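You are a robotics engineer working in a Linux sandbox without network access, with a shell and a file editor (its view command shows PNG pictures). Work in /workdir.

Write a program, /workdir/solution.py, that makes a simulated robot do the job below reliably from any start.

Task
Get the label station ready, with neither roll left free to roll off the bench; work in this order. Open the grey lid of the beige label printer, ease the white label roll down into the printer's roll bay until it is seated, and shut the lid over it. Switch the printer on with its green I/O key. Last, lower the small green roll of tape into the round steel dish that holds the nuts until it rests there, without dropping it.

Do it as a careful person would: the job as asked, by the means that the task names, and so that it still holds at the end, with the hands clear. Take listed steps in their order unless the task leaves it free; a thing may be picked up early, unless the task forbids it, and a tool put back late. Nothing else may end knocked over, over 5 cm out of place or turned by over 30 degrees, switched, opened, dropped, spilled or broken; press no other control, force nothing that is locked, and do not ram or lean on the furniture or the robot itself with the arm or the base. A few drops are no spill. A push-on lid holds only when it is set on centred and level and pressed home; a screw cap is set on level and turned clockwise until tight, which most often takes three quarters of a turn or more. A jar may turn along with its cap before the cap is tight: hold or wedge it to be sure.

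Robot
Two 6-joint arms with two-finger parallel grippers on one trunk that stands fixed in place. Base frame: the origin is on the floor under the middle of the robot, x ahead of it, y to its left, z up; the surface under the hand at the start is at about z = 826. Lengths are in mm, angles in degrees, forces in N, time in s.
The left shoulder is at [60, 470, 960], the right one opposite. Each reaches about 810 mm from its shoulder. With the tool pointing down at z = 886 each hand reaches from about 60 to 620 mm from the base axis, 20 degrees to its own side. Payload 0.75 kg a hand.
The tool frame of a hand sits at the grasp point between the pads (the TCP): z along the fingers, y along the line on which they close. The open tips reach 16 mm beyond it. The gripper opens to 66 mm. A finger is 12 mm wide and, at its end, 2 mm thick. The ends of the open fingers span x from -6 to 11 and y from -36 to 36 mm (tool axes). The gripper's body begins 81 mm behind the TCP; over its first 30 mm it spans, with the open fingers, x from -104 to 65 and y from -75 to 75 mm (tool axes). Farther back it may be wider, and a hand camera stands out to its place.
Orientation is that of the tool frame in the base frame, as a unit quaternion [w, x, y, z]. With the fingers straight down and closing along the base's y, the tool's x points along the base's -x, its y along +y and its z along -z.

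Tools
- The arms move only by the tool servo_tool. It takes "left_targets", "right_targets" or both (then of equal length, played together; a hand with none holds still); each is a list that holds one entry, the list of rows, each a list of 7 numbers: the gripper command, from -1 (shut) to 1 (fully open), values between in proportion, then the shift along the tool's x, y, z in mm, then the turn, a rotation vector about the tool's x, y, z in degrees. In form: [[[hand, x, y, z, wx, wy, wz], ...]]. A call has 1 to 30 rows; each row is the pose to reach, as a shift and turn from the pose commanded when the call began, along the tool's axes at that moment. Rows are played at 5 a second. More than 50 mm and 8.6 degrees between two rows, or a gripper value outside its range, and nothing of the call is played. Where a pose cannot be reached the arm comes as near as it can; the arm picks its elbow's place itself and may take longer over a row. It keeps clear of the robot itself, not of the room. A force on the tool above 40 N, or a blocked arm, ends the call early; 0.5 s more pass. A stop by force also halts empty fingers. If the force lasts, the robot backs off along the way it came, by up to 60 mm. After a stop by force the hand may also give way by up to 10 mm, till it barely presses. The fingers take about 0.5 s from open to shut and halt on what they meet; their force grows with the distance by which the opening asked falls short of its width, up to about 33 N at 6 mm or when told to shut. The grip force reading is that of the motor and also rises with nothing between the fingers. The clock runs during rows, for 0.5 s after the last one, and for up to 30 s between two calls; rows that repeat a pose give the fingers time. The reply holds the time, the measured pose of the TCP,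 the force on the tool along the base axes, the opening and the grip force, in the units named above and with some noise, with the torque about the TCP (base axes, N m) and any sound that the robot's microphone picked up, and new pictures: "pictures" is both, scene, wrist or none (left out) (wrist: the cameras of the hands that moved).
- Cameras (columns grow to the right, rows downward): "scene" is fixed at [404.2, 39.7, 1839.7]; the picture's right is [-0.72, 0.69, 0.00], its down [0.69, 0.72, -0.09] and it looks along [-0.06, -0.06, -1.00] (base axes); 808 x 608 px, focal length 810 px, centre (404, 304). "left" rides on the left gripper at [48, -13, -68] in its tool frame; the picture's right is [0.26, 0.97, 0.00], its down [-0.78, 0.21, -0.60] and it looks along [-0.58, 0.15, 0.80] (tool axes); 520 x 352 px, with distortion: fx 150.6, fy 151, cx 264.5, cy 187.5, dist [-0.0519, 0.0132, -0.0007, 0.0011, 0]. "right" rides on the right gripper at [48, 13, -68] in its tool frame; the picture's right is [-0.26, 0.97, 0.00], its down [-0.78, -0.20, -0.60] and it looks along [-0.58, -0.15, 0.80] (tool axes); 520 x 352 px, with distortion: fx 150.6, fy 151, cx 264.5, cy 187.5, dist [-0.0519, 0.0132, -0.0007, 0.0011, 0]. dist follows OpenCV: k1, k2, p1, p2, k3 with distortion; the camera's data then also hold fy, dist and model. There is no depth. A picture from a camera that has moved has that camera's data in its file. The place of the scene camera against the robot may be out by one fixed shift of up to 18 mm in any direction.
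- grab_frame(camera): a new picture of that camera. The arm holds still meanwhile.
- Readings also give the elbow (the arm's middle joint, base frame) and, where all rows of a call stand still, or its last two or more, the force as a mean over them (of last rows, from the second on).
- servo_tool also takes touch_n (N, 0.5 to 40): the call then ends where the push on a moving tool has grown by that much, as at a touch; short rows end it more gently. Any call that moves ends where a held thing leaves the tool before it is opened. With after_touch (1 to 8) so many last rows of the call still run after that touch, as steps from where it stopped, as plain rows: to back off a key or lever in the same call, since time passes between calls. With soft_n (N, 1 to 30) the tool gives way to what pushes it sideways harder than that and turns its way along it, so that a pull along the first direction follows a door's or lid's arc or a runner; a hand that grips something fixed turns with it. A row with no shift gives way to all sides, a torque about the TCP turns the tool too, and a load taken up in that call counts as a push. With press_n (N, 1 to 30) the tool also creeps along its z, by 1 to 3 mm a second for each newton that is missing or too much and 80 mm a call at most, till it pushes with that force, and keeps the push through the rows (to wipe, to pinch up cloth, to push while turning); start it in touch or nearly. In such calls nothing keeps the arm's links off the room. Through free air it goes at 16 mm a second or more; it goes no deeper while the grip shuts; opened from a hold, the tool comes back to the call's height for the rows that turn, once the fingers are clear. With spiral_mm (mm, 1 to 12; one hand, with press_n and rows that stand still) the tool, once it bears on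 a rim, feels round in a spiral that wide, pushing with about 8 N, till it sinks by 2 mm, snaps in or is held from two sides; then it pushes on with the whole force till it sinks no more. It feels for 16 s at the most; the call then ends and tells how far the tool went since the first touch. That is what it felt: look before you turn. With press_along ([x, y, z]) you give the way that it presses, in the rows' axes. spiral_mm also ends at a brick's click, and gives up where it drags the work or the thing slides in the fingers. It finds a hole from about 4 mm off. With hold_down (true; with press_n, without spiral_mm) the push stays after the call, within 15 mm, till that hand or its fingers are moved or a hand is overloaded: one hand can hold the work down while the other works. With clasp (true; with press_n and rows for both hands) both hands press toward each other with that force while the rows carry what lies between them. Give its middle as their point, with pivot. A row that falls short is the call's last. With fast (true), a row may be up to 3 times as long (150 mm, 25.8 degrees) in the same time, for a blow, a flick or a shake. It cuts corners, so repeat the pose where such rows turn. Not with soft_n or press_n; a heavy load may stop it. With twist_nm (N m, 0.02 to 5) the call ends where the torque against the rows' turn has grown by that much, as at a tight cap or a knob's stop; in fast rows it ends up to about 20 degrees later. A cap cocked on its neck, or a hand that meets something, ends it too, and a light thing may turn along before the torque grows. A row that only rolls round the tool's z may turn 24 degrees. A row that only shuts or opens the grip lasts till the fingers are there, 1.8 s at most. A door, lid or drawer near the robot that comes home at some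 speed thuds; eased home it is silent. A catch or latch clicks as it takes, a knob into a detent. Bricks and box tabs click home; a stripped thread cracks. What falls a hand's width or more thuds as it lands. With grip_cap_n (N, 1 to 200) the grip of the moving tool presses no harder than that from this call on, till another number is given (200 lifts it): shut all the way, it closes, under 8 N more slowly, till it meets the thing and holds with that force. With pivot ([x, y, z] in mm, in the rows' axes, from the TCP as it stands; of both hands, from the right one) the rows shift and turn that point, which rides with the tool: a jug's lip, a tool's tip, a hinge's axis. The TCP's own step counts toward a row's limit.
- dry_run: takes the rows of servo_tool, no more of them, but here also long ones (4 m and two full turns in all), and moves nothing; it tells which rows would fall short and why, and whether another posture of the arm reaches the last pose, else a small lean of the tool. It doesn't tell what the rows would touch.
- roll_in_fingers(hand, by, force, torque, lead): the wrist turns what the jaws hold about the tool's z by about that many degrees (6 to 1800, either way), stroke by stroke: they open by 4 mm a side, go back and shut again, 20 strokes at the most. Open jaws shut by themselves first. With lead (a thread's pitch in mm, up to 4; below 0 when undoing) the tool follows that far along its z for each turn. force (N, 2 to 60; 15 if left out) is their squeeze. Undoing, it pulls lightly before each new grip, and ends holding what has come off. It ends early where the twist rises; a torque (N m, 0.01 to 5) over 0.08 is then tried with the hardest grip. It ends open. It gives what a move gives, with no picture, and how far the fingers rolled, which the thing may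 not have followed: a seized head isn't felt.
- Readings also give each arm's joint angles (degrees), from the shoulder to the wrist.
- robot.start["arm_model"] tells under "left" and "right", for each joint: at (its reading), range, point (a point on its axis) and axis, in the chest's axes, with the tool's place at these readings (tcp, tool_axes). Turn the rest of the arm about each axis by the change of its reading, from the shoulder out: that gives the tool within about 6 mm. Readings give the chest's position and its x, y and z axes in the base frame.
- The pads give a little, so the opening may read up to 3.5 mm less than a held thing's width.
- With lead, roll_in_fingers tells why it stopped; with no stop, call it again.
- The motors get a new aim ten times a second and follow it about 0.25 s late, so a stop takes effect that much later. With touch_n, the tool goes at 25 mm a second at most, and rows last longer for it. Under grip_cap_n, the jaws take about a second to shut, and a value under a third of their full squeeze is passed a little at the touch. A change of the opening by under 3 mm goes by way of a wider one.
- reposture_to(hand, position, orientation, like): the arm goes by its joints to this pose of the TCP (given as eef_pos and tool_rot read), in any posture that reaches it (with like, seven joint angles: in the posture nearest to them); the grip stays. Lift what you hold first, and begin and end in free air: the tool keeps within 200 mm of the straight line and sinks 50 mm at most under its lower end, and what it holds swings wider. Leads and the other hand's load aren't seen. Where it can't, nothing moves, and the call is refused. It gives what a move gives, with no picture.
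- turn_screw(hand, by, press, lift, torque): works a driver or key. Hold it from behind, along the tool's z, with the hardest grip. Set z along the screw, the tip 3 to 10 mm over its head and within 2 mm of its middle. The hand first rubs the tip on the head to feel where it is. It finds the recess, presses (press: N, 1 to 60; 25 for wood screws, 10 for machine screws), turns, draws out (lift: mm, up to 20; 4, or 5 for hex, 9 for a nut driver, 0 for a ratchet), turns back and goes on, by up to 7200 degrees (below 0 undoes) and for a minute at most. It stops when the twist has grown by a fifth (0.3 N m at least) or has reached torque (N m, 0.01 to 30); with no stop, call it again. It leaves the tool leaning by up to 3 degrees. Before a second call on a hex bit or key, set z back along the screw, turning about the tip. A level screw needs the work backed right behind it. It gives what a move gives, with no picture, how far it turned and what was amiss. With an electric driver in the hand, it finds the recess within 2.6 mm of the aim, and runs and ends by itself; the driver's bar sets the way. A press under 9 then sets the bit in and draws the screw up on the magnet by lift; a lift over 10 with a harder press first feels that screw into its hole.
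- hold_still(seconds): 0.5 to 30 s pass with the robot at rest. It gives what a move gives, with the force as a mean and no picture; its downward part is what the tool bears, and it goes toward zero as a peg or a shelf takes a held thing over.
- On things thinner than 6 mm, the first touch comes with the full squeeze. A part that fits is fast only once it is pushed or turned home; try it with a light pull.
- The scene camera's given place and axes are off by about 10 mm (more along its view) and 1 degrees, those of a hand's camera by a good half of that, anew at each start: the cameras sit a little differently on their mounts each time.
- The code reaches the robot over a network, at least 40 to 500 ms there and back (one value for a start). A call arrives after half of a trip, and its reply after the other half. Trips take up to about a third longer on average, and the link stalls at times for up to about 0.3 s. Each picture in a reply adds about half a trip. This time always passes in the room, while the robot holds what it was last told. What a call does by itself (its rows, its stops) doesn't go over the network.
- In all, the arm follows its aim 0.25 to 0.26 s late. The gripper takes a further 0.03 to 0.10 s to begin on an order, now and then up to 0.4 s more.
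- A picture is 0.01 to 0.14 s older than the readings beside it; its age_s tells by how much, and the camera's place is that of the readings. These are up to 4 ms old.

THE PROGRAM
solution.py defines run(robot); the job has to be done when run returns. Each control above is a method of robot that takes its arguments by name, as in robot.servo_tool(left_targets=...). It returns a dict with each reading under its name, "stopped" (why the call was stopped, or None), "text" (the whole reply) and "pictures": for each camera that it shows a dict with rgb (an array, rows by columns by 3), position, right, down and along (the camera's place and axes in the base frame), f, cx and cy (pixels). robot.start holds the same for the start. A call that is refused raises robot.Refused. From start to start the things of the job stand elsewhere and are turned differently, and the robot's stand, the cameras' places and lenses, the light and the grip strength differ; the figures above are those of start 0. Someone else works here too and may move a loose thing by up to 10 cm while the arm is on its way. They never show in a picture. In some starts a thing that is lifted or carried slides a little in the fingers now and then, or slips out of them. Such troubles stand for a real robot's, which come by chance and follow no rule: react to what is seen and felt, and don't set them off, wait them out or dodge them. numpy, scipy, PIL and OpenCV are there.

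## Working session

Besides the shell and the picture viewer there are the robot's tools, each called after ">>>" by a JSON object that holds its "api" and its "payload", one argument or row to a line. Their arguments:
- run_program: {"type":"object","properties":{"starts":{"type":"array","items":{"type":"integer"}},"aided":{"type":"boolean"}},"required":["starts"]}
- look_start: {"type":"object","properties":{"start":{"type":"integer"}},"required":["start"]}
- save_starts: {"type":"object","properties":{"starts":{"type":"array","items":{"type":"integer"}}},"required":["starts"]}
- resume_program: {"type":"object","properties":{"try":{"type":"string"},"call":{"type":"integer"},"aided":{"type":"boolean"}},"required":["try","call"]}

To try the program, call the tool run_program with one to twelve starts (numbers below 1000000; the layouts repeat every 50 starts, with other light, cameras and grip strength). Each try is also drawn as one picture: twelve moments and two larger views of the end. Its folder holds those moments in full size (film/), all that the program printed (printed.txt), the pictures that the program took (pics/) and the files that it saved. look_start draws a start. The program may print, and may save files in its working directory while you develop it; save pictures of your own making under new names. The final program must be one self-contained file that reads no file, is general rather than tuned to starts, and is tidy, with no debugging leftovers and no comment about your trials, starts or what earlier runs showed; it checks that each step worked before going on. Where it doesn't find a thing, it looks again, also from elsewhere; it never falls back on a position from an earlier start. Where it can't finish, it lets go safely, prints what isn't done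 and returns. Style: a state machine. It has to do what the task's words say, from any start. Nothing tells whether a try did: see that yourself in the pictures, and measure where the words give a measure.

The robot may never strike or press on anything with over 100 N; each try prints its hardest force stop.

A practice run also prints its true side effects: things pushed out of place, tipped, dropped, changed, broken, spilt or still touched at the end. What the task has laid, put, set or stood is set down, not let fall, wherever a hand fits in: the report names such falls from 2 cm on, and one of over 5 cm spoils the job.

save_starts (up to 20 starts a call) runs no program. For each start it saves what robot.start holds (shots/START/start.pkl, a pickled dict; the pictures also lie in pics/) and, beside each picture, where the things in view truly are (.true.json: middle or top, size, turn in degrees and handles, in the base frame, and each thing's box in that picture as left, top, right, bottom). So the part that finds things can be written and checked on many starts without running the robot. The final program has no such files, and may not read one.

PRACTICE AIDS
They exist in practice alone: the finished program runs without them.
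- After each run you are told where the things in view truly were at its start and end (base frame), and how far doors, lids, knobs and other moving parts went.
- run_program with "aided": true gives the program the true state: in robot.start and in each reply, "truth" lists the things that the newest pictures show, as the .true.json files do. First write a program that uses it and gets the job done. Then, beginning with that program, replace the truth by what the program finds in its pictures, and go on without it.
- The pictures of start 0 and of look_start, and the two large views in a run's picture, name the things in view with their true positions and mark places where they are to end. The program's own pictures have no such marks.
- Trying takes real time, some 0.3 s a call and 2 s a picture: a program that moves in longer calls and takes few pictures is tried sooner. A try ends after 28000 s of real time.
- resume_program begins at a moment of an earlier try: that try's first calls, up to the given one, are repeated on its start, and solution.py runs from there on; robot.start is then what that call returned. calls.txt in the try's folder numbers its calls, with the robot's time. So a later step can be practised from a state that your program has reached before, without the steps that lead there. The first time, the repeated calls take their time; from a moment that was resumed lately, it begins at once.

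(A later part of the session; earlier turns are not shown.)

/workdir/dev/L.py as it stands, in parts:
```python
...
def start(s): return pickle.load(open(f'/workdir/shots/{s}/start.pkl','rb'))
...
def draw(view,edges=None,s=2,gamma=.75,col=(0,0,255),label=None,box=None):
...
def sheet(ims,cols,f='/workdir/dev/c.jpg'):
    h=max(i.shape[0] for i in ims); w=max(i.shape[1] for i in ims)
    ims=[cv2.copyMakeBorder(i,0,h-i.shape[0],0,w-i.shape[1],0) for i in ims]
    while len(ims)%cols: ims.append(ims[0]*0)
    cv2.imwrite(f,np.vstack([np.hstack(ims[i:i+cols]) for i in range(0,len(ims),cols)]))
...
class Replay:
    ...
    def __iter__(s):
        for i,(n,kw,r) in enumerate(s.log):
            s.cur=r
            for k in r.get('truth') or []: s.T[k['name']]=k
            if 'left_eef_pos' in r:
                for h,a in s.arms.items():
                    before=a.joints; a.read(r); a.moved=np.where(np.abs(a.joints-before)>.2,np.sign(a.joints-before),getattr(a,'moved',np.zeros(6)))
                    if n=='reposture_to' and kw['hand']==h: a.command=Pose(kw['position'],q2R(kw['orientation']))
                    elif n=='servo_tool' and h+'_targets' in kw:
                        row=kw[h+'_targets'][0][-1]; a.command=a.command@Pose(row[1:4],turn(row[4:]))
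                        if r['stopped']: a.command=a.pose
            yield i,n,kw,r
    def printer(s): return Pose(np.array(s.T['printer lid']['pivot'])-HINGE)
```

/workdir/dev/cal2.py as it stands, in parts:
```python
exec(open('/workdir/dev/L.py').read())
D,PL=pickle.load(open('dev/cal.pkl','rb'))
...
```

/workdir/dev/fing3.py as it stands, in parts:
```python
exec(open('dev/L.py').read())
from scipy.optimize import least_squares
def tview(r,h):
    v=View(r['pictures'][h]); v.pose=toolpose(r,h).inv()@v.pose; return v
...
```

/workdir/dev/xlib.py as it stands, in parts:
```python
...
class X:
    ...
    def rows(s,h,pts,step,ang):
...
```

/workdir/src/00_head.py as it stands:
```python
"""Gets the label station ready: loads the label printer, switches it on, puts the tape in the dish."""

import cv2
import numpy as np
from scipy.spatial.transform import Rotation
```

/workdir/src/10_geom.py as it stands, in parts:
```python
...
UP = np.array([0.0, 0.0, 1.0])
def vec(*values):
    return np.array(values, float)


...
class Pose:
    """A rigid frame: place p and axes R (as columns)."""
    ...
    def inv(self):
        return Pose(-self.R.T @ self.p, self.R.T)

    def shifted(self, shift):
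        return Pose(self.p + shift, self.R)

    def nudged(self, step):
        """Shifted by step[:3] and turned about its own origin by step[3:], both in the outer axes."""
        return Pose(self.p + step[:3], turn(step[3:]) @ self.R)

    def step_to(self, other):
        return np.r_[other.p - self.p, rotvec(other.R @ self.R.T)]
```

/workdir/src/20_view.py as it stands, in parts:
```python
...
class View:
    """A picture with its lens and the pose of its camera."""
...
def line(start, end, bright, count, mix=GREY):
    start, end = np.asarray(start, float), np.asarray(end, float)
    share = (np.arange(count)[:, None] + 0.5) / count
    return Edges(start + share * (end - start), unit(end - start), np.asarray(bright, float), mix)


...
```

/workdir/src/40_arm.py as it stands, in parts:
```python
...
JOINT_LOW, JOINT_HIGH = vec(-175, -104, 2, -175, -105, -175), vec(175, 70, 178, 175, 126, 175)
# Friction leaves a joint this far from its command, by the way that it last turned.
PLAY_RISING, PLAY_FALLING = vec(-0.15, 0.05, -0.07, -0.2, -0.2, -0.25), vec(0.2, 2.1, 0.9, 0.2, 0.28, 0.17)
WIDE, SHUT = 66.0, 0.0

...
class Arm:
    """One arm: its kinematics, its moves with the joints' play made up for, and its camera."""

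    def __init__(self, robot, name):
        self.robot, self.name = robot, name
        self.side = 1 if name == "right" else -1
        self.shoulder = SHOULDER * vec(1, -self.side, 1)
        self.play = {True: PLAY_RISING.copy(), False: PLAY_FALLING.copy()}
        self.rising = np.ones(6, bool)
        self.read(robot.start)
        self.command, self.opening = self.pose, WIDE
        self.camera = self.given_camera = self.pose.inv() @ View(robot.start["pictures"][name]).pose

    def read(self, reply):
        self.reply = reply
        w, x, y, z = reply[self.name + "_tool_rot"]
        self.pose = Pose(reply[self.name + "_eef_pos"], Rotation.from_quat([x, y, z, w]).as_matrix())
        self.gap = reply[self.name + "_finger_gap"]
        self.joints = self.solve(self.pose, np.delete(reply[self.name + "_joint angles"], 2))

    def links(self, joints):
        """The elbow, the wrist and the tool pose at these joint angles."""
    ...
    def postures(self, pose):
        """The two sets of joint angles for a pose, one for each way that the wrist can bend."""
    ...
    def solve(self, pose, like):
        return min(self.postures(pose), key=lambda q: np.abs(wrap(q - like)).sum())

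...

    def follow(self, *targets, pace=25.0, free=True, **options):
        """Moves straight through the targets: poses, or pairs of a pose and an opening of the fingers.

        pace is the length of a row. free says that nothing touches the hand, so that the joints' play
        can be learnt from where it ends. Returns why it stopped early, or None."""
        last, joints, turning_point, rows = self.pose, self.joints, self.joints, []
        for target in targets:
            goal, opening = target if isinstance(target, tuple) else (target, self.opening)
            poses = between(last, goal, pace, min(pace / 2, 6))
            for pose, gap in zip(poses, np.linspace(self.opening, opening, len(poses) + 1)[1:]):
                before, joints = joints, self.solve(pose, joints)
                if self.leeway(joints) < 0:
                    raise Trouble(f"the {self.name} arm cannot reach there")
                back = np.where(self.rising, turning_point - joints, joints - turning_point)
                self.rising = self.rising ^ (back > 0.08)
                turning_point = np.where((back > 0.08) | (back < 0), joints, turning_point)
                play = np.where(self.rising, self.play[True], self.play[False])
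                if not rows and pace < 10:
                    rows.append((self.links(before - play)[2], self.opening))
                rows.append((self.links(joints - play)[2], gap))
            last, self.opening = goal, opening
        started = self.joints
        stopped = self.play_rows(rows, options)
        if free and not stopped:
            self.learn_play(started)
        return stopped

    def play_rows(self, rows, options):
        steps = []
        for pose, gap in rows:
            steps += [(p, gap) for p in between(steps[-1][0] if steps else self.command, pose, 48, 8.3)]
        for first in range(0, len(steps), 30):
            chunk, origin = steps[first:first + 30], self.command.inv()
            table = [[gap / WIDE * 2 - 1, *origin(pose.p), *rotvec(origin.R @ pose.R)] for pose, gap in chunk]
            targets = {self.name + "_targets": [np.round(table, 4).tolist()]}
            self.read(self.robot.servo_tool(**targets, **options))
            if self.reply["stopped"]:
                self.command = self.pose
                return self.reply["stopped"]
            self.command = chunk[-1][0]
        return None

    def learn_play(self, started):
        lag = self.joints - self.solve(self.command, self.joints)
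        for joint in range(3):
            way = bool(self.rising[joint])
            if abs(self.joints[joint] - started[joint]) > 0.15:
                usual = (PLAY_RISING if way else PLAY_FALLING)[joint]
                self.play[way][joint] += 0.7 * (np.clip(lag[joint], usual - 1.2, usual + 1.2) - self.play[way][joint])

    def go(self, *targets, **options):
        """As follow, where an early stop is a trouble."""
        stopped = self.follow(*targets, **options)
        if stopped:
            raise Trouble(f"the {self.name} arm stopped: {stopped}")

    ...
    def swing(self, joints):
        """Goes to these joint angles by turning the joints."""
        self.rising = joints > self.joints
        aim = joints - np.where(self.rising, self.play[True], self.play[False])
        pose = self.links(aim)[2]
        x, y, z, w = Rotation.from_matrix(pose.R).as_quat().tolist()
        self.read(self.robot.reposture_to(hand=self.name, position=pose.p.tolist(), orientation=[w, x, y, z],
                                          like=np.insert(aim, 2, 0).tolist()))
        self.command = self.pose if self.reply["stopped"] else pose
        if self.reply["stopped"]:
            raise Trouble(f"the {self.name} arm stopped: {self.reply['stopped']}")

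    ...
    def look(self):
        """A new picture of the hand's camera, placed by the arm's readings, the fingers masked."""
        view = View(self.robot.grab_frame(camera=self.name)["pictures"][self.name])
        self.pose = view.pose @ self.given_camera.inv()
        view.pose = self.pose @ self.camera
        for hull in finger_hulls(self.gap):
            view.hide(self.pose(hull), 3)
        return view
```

```bash
cd /workdir
python - <<'EOF'
s=open('src/40_arm.py').read()
s=s.replace('''PLAY_RISING, PLAY_FALLING = vec(-0.15, 0.05, -0.07, -0.2, -0.2, -0.25), vec(0.2, 2.1, 0.9, 0.2, 0.28, 0.17)
''','''# The shoulder's friction grows as it leans out.
PLAY_RISING, PLAY_FALLING = vec(-0.14, 0.2, -0.02, -0.25, -0.27, -0.2), vec(0.18, 2.1, 0.9, 0.16, 0.24, 0.23)
''')
s=s.replace('''    """One arm: its kinematics, its moves with the joints' play made up for, and its camera."""''','''    """One arm: its kinematics, its moves, and its camera. pose and joints are the true ones, that is
    the readings with the joints' zero offsets added; command is in the terms of the readings."""''')
s=s.replace('''        self.play = {True: PLAY_RISING.copy(), False: PLAY_FALLING.copy()}
        self.rising = np.ones(6, bool)
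        self.read(robot.start)
        self.command, self.opening = self.pose, WIDE
        self.camera = self.given_camera = self.pose.inv() @ View(robot.start["pictures"][name]).pose
''','''        self.offsets, self.rising, self.extra_play = np.zeros(6), np.ones(6, bool), np.zeros((2, 6))
        self.read(robot.start)
        self.command, self.opening = self.read_pose, WIDE
        self.camera = self.given_camera = self.read_pose.inv() @ View(robot.start["pictures"][name]).pose
''')
s=s.replace('''        self.pose = Pose(reply[self.name + "_eef_pos"], Rotation.from_quat([x, y, z, w]).as_matrix())
        self.gap = reply[self.name + "_finger_gap"]
        self.joints = self.solve(self.pose, np.delete(reply[self.name + "_joint angles"], 2))
''','''        self.read_pose = Pose(reply[self.name + "_eef_pos"], Rotation.from_quat([x, y, z, w]).as_matrix())
        self.gap = reply[self.name + "_finger_gap"]
        angles = np.delete(reply[self.name + "_joint angles"], 2)
        self.readings = self.solve(self.read_pose, angles) if abs(angles[4]) > 10 else angles

    @property
    def joints(self):
        return self.readings + self.offsets

    @property
    def pose(self):
        return self.links(self.joints)[2]
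''')
s=s.replace('''    def follow(self''','''    def play(self, joints):
        """How far each joint will rest from its command."""
        falling = PLAY_FALLING * vec(1, 1 + (joints[1] - 8) / 75, 1, 1, 1, 1)
        return np.where(self.rising, PLAY_RISING + self.extra_play[1], falling + self.extra_play[0])

    def aim(self, joints):
        """The joint angles to command so that the arm truly gets to these."""
        return joints - self.offsets - self.play(joints)

    def follow(self''')
s=s.replace('''                play = np.where(self.rising, self.play[True], self.play[False])
                if not rows and pace < 10:
                    rows.append((self.links(before - play)[2], self.opening))
                rows.append((self.links(joints - play)[2], gap))''','''                if not rows and pace < 10:
                    rows.append((self.links(self.aim(before))[2], self.opening))
                rows.append((self.links(self.aim(joints))[2], gap))''')
s=s.replace("self.command = self.pose\n                return","self.command = self.read_pose\n                return")
a=s.index("    def learn_play"); b=s.index("    def go(")
s=s[:a]+'''    def learn_play(self, started):
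        surprise = self.readings - self.solve(self.command, self.readings) - self.play(self.joints)
        for joint in np.flatnonzero(np.abs(self.joints - started)[:3] > 0.15):
            extra = self.extra_play[int(self.rising[joint])]
            extra[joint] = np.clip(extra[joint] + 0.5 * surprise[joint], -PLAY_LIMIT[joint], PLAY_LIMIT[joint])

'''+s[b:]
s=s.replace("WIDE, SHUT =","PLAY_LIMIT = vec(0.15, 0.8, 0.4)\nWIDE, SHUT =")
s=s.replace("        aim = joints - np.where(self.rising, self.play[True], self.play[False])\n","        aim = self.aim(joints)\n").replace('self.command = self.pose if self.reply','self.command = self.read_pose if self.reply')
s=s.replace("        self.pose = view.pose @ self.given_camera.inv()\n","")
s+='''def calibrate_arms(arms, sightings, printer):
    """Finds the joints' zero offsets from sightings of the printer in different postures.

    A sighting holds the arm, its readings, the printer's pose in the tool frame, and the fit's firmness.
    Returns the printer's pose and each sighting's misfit in mm."""
    spread = np.r_[np.tile(OFFSET_SPREAD, len(arms)), 100, 100, 1, 30]
    noise = np.diag([1, 1, 1, 0.1, 0.1, 0.1])
    weights = [np.linalg.cholesky(np.linalg.inv(np.linalg.inv(s[3] + 1e-3 * np.eye(6)) + noise)).T for s in sightings]

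    def placed(x):
        return printer.nudged(np.r_[x[-4:-1], 0, 0, x[-1]])

    def misfits(x):
        offsets = dict(zip(arms, x[:-4].reshape(-1, 6)))
        return [placed(x).step_to(arm.links(readings + offsets[arm])[2] @ seen) for arm, readings, seen, _ in sightings]

    solution = least_squares(lambda x: np.concatenate([w @ m for w, m in zip(weights, misfits(x))] + [x / spread]),
                             np.zeros(len(spread)), loss="soft_l1", f_scale=2).x
    for arm, offsets in zip(arms, solution[:-4].reshape(-1, 6)):
        arm.offsets = offsets
    return placed(solution), np.linalg.norm(np.array(misfits(solution))[:, :3], axis=1)


'''
s=s.replace("# Friction leaves","OFFSET_SPREAD = vec(0.7, 0.4, 0.4, 2.5, 2.5, 2.5)\n# Friction leaves")
open('src/40_arm.py','w').write(s)
s=open('src/00_head.py').read().replace("from scipy.spatial","from scipy.optimize import least_squares\nfrom scipy.spatial")
open('src/00_head.py','w').write(s)
s=open('dev/L.py').read().replace("a.command=a.pose","a.command=a.read_pose"); open('dev/L.py','w').write(s)
EOF
cat > dev/cal3.py <<'EOF'
exec(open('/workdir/dev/L.py').read())
import time
D,PL=pickle.load(open('dev/cal.pkl','rb'))
S=[(q[1],q[2],lag[1]) for r,hh,q,lag,mv in PL if mv[1]==-1 and abs(q[4])>20 and lag[1]>.8]; S=np.array(S)
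k=np.polyfit(S[:,0],S[:,2],1); print(k,(S[:,2]-np.polyval(k,S[:,0])).std(),S[:,0].min(),S[:,0].max())
class Rb: start=start(0)
A={h:Arm(Rb,h) for h in('left','right')}
rng=np.random.default_rng(0)
for nv in (2,3,4,6):
  E=[]
  for run in ('010_start0','010_start3','010_start11'):
    S={h:[d for d in D if d['run']==run and d['h']==h] for h in A}
    sg=lambda d:(A[d['h']],d['q'],A[d['h']].links(d['q'])[2].inv()@Pose(*d['fit']),d['H'])
    for k in range(6):
        ch=[]
        for h in A:
            pos=[d for d in S[h] if d['q'][4]>0]; neg=[d for d in S[h] if d['q'][4]<0]
            ch+=[pos[i] for i in rng.choice(len(pos),nv-nv//2,replace=False)]+[neg[i] for i in rng.choice(len(neg),nv//2,replace=False)]
        t0=time.time(); P,m=calibrate_arms(list(A.values()),[sg(d) for d in ch],Pose(*ch[0]['P']).shifted([20,-10,0]))
        res=np.array([P.step_to(a.links(q+a.offsets)[2]@s) for a,q,s,_ in map(sg,S['left']+S['right'])])
        E.append(np.r_[np.sqrt((res**2).mean(0)),np.abs(Pose(*ch[0]['P']).step_to(P))[[0,1,2,5]],m.max(),time.time()-t0])
  print(nv,np.mean(E,0),np.max(E,0))
EOF
python dev/cal3.py
```

```text
[0.02 1.88] 0.26397372035936806 -24.722309332365228 40.681417459529825
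2 [1.05 1.39 1.68 0.75 0.73 0.28 2.72 2.34 0.82 0.56 1.52 0.12] [1.66 2.54 2.72 1.08 1.01 0.5  7.9  5.75 1.92 1.72 5.81 0.15]
3 [0.86 1.23 1.57 0.74 0.7  0.26 2.67 2.49 0.99 0.49 1.95 0.17] [1.55 1.82 2.82 1.02 1.03 0.41 6.67 5.86 2.13 1.29 4.13 0.22]
4 [0.78 1.06 1.33 0.75 0.68 0.23 2.66 2.53 1.18 0.52 3.39 0.21] [ 0.95  1.72  2.29  1.05  0.91  0.32  6.68  5.98  2.34  0.96 12.05  0.26]
6 [0.71 1.01 1.3  0.71 0.66 0.22 2.37 2.52 1.7  0.48 3.12 0.28] [ 0.86  1.72  1.91  0.98  0.88  0.31  5.92  5.78  3.94  0.86 12.41  0.35]
```

```bash
cd /workdir; sed -i 's|(joints\[1\] - 8) / 75|(joints[1] - 10) / 100|' src/40_arm.py; python - <<'EOF'
exec(open('/workdir/dev/L.py').read())
# trunk: triangulate the plate's front edge from several scene cameras
ims=[]
for s in (0,2,5,9,12,16):
    v=View(start(s)['pictures']['scene'])
    g=lambda z,x: line((x,-600,z),(x,600,z),UP,60)
    ims.append(draw(v,[g(900,100),g(900,150),g(800,150)],s=.7,label=str(s)+str(np.round(v.pose.p))))
sheet(ims,3)
EOF
```

```text
(no output)
```

View /workdir/dev/c.jpg

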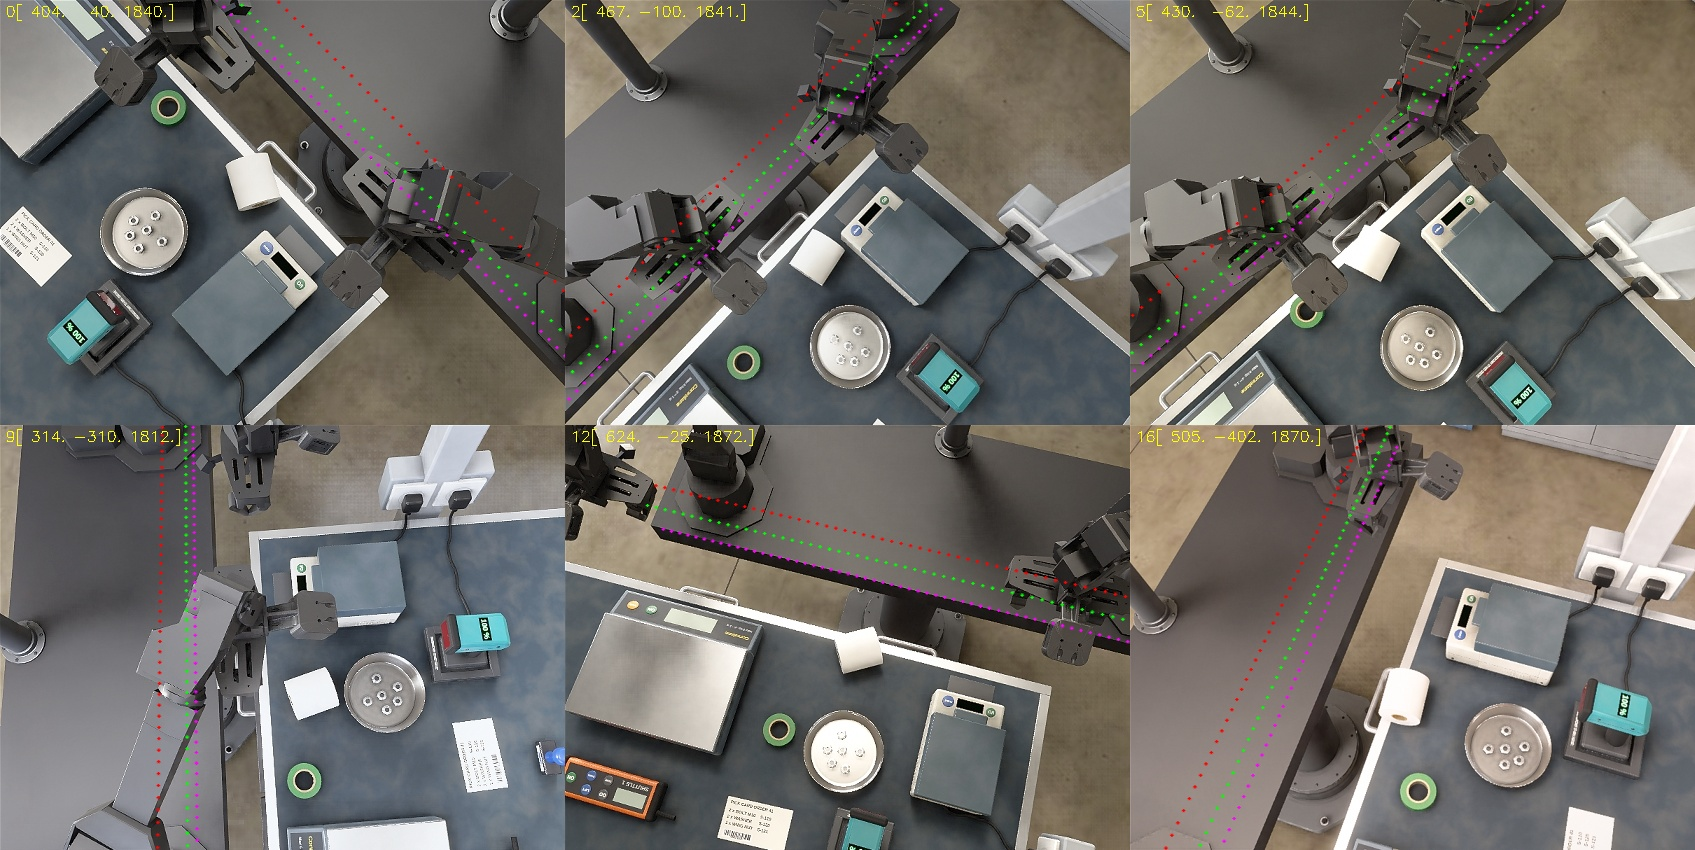

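```bash
cd /workdir && ls && wc -l src/* dev/*.py && cat src/00_head.py src/10_geom.py src/20_view.py
```

```text
dev
pics
runs
shots
solution.py
src
start0
    7 src/00_head.py
   68 src/10_geom.py
  215 src/20_view.py
  166 src/30_models.py
  222 src/40_arm.py
   38 dev/H.py
   54 dev/L.py
   12 dev/an.py
   17 dev/cal1.py
   42 dev/cal2.py
   22 dev/cal3.py
   23 dev/cam.py
   15 dev/crop.py
   14 dev/e1.py
   19 dev/e2.py
   21 dev/e3.py
   19 dev/e4.py
    6 dev/e5.py
   16 dev/e6.py
    7 dev/e7.py
   35 dev/e8.py
   32 dev/e9.py
   17 dev/fing.py
   40 dev/fing2.py
   40 dev/fing3.py
   12 dev/fing4.py
    8 dev/fing5.py
   15 dev/fric.py
   11 dev/mont.py
   17 dev/pr1.py
   46 dev/pr2.py
   15 dev/reach.py
   18 dev/summ.py
   90 dev/xlib.py
 1399 total
"""Gets the label station ready: loads the label printer, switches it on, puts the tape in the dish."""

import cv2
import numpy as np
from scipy.optimize import least_squares
from scipy.spatial.transform import Rotation

# ---------------------------------------------------------------- geometry

UP = np.array([0.0, 0.0, 1.0])


def vec(*values):
    return np.array(values, float)


def unit(v):
    return v / np.maximum(np.linalg.norm(v, axis=-1, keepdims=True), 1e-9)


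def turn(rotvec):
    """Rotation matrix of a rotation vector in degrees."""
    return cv2.Rodrigues(np.radians(np.asarray(rotvec, float)))[0]


def rotvec(matrix):
    return Rotation.from_matrix(matrix).as_rotvec(degrees=True)


def rot_y(angle):
    return turn([0, angle, 0])


def rot_z(angle):
    return turn([0, 0, angle])


def wrap(angle):
    return (angle + 180) % 360 - 180


def heading(v):
    return np.degrees(np.arctan2(v[1], v[0]))


def level(azimuth):
    return rot_z(azimuth)[:, 0]


class Pose:
    """A rigid frame: place p and axes R (as columns)."""

    def __init__(self, p=(0, 0, 0), R=np.eye(3)):
        self.p, self.R = np.array(p, float), np.array(R, float)

    def __call__(self, points):
        return np.asarray(points, float) @ self.R.T + self.p

    def __matmul__(self, other):
        return Pose(self(other.p), self.R @ other.R)

    def inv(self):
        return Pose(-self.R.T @ self.p, self.R.T)

    def shifted(self, shift):
        return Pose(self.p + shift, self.R)

    def nudged(self, step):
        """Shifted by step[:3] and turned about its own origin by step[3:], both in the outer axes."""
        return Pose(self.p + step[:3], turn(step[3:]) @ self.R)

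    def step_to(self, other):
        return np.r_[other.p - self.p, rotvec(other.R @ self.R.T)]


# ---------------------------------------------------------------- pictures and edge fitting

GREY = vec(1, 1, 1) / 3
ANY = vec(0, 0, 0)


class View:
    """A picture with its lens and the pose of its camera."""

    def __init__(self, picture):
        self.rgb = np.ascontiguousarray(picture["rgb"][..., :3]).astype(np.float32)
        axes = np.array([picture["right"], picture["down"], picture["along"]], float).T
        self.pose = Pose(picture["position"], Rotation.from_matrix(axes).as_matrix())
        self.focal = vec(picture["f"], picture.get("fy", picture["f"]))
        self.centre = vec(picture["cx"], picture["cy"]) - 0.5
        self.dist = np.array(picture.get("dist", np.zeros(5)), float)
        self.hidden = np.zeros(self.rgb.shape[:2], np.uint8)

    def project(self, points):
        local = (np.asarray(points, float) - self.pose.p) @ self.pose.R
        depth = np.maximum(local[..., 2], 0.2 * np.linalg.norm(local, axis=-1) + 1e-9)
        x, y = local[..., 0] / depth, local[..., 1] / depth
        k1, k2, p1, p2, k3 = self.dist
        r = x * x + y * y
        gain = 1 + r * (k1 + r * (k2 + r * k3))
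        bent = np.stack([x * gain + 2 * p1 * x * y + p2 * (r + 2 * x * x),
                         y * gain + 2 * p2 * x * y + p1 * (r + 2 * y * y)], -1)
        return bent * self.focal + self.centre

    def rays(self, pixels):
        pixels = np.asarray(pixels, float)
        flat = ((pixels - self.centre) / self.focal).reshape(-1, 1, 2)
        flat = cv2.undistortPoints(flat, np.eye(3), self.dist).reshape(pixels.shape)
        return unit(np.concatenate([flat, np.ones_like(flat[..., :1])], -1)) @ self.pose.R.T

    def on_level(self, pixels, z):
        """The points at height z that these pixels show."""
        rays = self.rays(pixels)
        return self.pose.p + rays * ((z - self.pose.p[2]) / np.minimum(rays[..., 2:], -0.02))

    def sample(self, pixels, image=None):
        pixels = np.clip(pixels, -50, 2000).astype(np.float32)
        image = self.rgb if image is None else image
        flat = pixels.reshape(-1, 2)
        grid = np.resize(flat, (-(-len(flat) // 512), 512, 2))
        values = cv2.remap(image, grid, None, cv2.INTER_LINEAR, borderMode=cv2.BORDER_REPLICATE)
        return values.reshape(-1, *image.shape[2:])[:len(flat)].reshape(pixels.shape[:-1] + image.shape[2:])

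    def shows(self, pixels, margin=3):
        rows, cols = self.hidden.shape
        inside = np.all((pixels >= margin) & (pixels <= vec(cols, rows) - 1 - margin), -1)
        return inside & (self.sample(pixels, self.hidden) == 0)

    def hide(self, corners, grow=0):
        """Marks what lies behind the convex hull of these points as not seen."""
        hull = cv2.convexHull(np.round(np.clip(self.project(corners), -3000, 3000)).astype(np.int32))
        cv2.fillConvexPoly(self.hidden, hull, 255)
        if grow:
            cv2.polylines(self.hidden, [hull], True, 255, 2 * grow)


class Edges:
    """Points on a thing's edges, each with its tangent, the way to its brighter side, and the
    mix of colours in which that side is brighter (ANY: whatever change of colour)."""

    def __init__(self, points, tangents, bright, mix=GREY):
        self.points = np.asarray(points, float).reshape(-1, 3)
        self.tangents, self.bright, self.mix = (
            np.broadcast_to(a, self.points.shape) for a in (tangents, bright, mix))

    def _parts(self):
        return self.points, self.tangents, self.bright, self.mix

    def __len__(self):
        return len(self.points)

    def __add__(self, other):
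        return Edges(*(np.vstack(pair) for pair in zip(self._parts(), other._parts())))

    def __getitem__(self, chosen):
        return Edges(*(a[chosen] for a in self._parts()))

    def placed(self, pose):
        return Edges(pose(self.points), self.tangents @ pose.R.T, self.bright @ pose.R.T, self.mix)

    def in_picture(self, view):
        """Pixels, and unit normals towards the brighter side."""
        pixels = view.project(self.points)
        along = unit(view.project(self.points + 0.2 * self.tangents) - pixels)
        normals = np.stack([-along[..., 1], along[..., 0]], -1)
        side = np.sum((view.project(self.points + 0.2 * self.bright) - pixels) * normals, -1)
        return pixels, normals * np.where(side < 0, -1, 1)[..., None]


NO_EDGES = Edges(np.zeros((0, 3)), 0, 0)


def line(start, end, bright, count, mix=GREY):
    start, end = np.asarray(start, float), np.asarray(end, float)
    share = (np.arange(count)[:, None] + 0.5) / count
    return Edges(start + share * (end - start), unit(end - start), np.asarray(bright, float), mix)


def ring(centre, radius, outward, count, mix=GREY):
    """A circle round the z axis; outward is 1 where the outside is the brighter side, else -1."""
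    angle = np.arange(count) * 2 * np.pi / count
    spokes = np.stack([np.cos(angle), np.sin(angle), 0 * angle], -1)
    return Edges(centre + radius * spokes, np.cross(UP, spokes), outward * spokes, mix)


def contrast(change, mix):
    return np.where(mix.any(-1), np.sum(change * mix, -1), np.linalg.norm(change, axis=-1) / np.sqrt(3))


def find_steps(view, pixels, normals, mix, reach):
    """Offset along each normal of the best step in brightness, and that step's height."""
    offsets = np.arange(-reach - 1.5, reach + 1.6, 0.5)
    along = np.stack([normals[:, 1], -normals[:, 0]], -1)[:, None]
    track = pixels[:, None] + offsets[:, None] * normals[:, None]
    profile = sum(view.sample(track + side * along) for side in (-1, 0, 1)) / 3
    steps, offsets = contrast(profile[:, 4:] - profile[:, :-4], mix[:, None]), offsets[2:-2]
    peak = (steps[:, 1:-1] >= steps[:, :-2]) & (steps[:, 1:-1] >= steps[:, 2:])
    merit = peak * np.sqrt(np.maximum(steps[:, 1:-1], 0)) * np.exp(-0.5 * (offsets[1:-1] / reach) ** 2)
    best, rows = merit.argmax(1) + 1, np.arange(len(pixels))
    before, top, after = (steps[rows, best + k] for k in (-1, 0, 1))
    fine = np.clip(0.25 * (after - before) / np.maximum(2 * top - before - after, 1e-3), -0.25, 0.25)
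    return offsets[best] + fine, top * (merit.max(1) > 0)


class Fit:
    """A fitted pose, the numbers of edge points that fit and that were tried, and the normal matrix
    of the pictures alone, which tells how firmly they hold each of the six ways of nudging the pose."""

    def __init__(self, pose, fitting=0, tried=0, firmness=np.zeros((6, 6))):
        self.pose, self.fitting, self.tried, self.firmness = pose, fitting, tried, firmness

    def good(self, points, share):
        return self.fitting >= max(points, share * self.tried)


def fit_edges(targets, pose, prior, reaches=(8, 5, 3, 2, 2), faint=5.0):
    """Moves a pose until its model edges lie on the pictures' edges.

    targets holds (view, function from a pose to its visible edges in its own frame); prior gives
    weighted residuals of a pose."""
    for reach in reaches:
        matches, tried = [], 0
        for view, model in targets:
            edges = model(pose)
            if not len(edges):
                continue
            pixels, normals = edges.placed(pose).in_picture(view)
            seen = view.shows(pixels)
            if not seen.any():
                continue
            offset, height = find_steps(view, pixels[seen], normals[seen], edges.mix[seen], reach)
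            found = pixels[seen] + offset[:, None] * normals[seen]
            trust = np.clip((height - faint) / (3 * faint), 0, 1) * view.shows(found)
            matches.append((view, edges.points[seen], found, normals[seen], trust))
            tried += int(seen.sum())
        if not matches:
            return Fit(pose)
        trust = np.concatenate([m[4] for m in matches])

        def misfit(trial):
            return np.concatenate([np.sum((v.project(trial(p)) - f) * n, -1) for v, p, f, n, _ in matches])

        for scale in np.geomspace(reach / 2, max(reach / 5, 0.5), 4):
            error, held = misfit(pose), prior(pose)
            weight = np.sqrt(trust) / (1 + (error / scale) ** 2) / max(scale, 0.8)
            trials = [pose.nudged(0.01 * axis) for axis in np.eye(6)]
            slope = np.array([np.r_[(misfit(t) - error) * weight, prior(t) - held] for t in trials]).T / 0.01
            step = np.linalg.solve(slope.T @ slope + 1e-4 * np.eye(6), -slope.T @ np.r_[error * weight, held])
            pose = pose.nudged(step)
    slope = slope[:len(trust)]
    return Fit(pose, int(np.sum((np.abs(misfit(pose)) < 1.0) & (trust > 0.1))), tried, slope.T @ slope)


def near(pose, mm, degrees):
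    """A prior that holds a pose near this one."""
    spread = np.r_[np.ones(3) * mm, np.ones(3) * degrees]
    return lambda trial: pose.step_to(trial) / spread


def best_shifts(targets, pose, shifts, blur, count=1):
    """The pose shifted so that its edges meet the most steps in the pictures, best first."""
    score = np.zeros(len(shifts))
    for view, model in targets:
        edges = model(pose).placed(pose)
        _, normals = edges.in_picture(view)
        smooth = cv2.GaussianBlur(view.rgb, (0, 0), blur / 2)
        for first in range(0, len(shifts), 500):
            pixels = view.project(edges.points + shifts[first:first + 500, None])
            step = view.sample(pixels + blur * normals, smooth) - view.sample(pixels - blur * normals, smooth)
            step = np.maximum(contrast(step, edges.mix), 0)
            score[first:first + 500] += np.sum(step / (step + 15) * view.shows(pixels), 1)
    chosen = []
    for _ in range(count):
        chosen.append(shifts[score.argmax()])
        score[np.linalg.norm(shifts - chosen[-1], axis=1) < 6] = -1
    return [pose.shifted(shift) for shift in chosen]


def lattice(spans, pitch):
    axes = [np.arange(-(span // pitch), span // pitch + 1) * pitch for span in spans]
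    return np.stack(np.meshgrid(*axes), -1).reshape(-1, 3).astype(float)



def search_fit(targets, guess, spans, prior, pitch=3, tries=5):
    """Searches round a guess, and fits from the likeliest places."""
    starts = best_shifts(targets, guess, lattice(spans, pitch), 2.5, tries)
    return max((fit_edges(targets, pose, prior, (6, 4, 3, 2, 2)) for pose in starts), key=lambda fit: fit.fitting)
```

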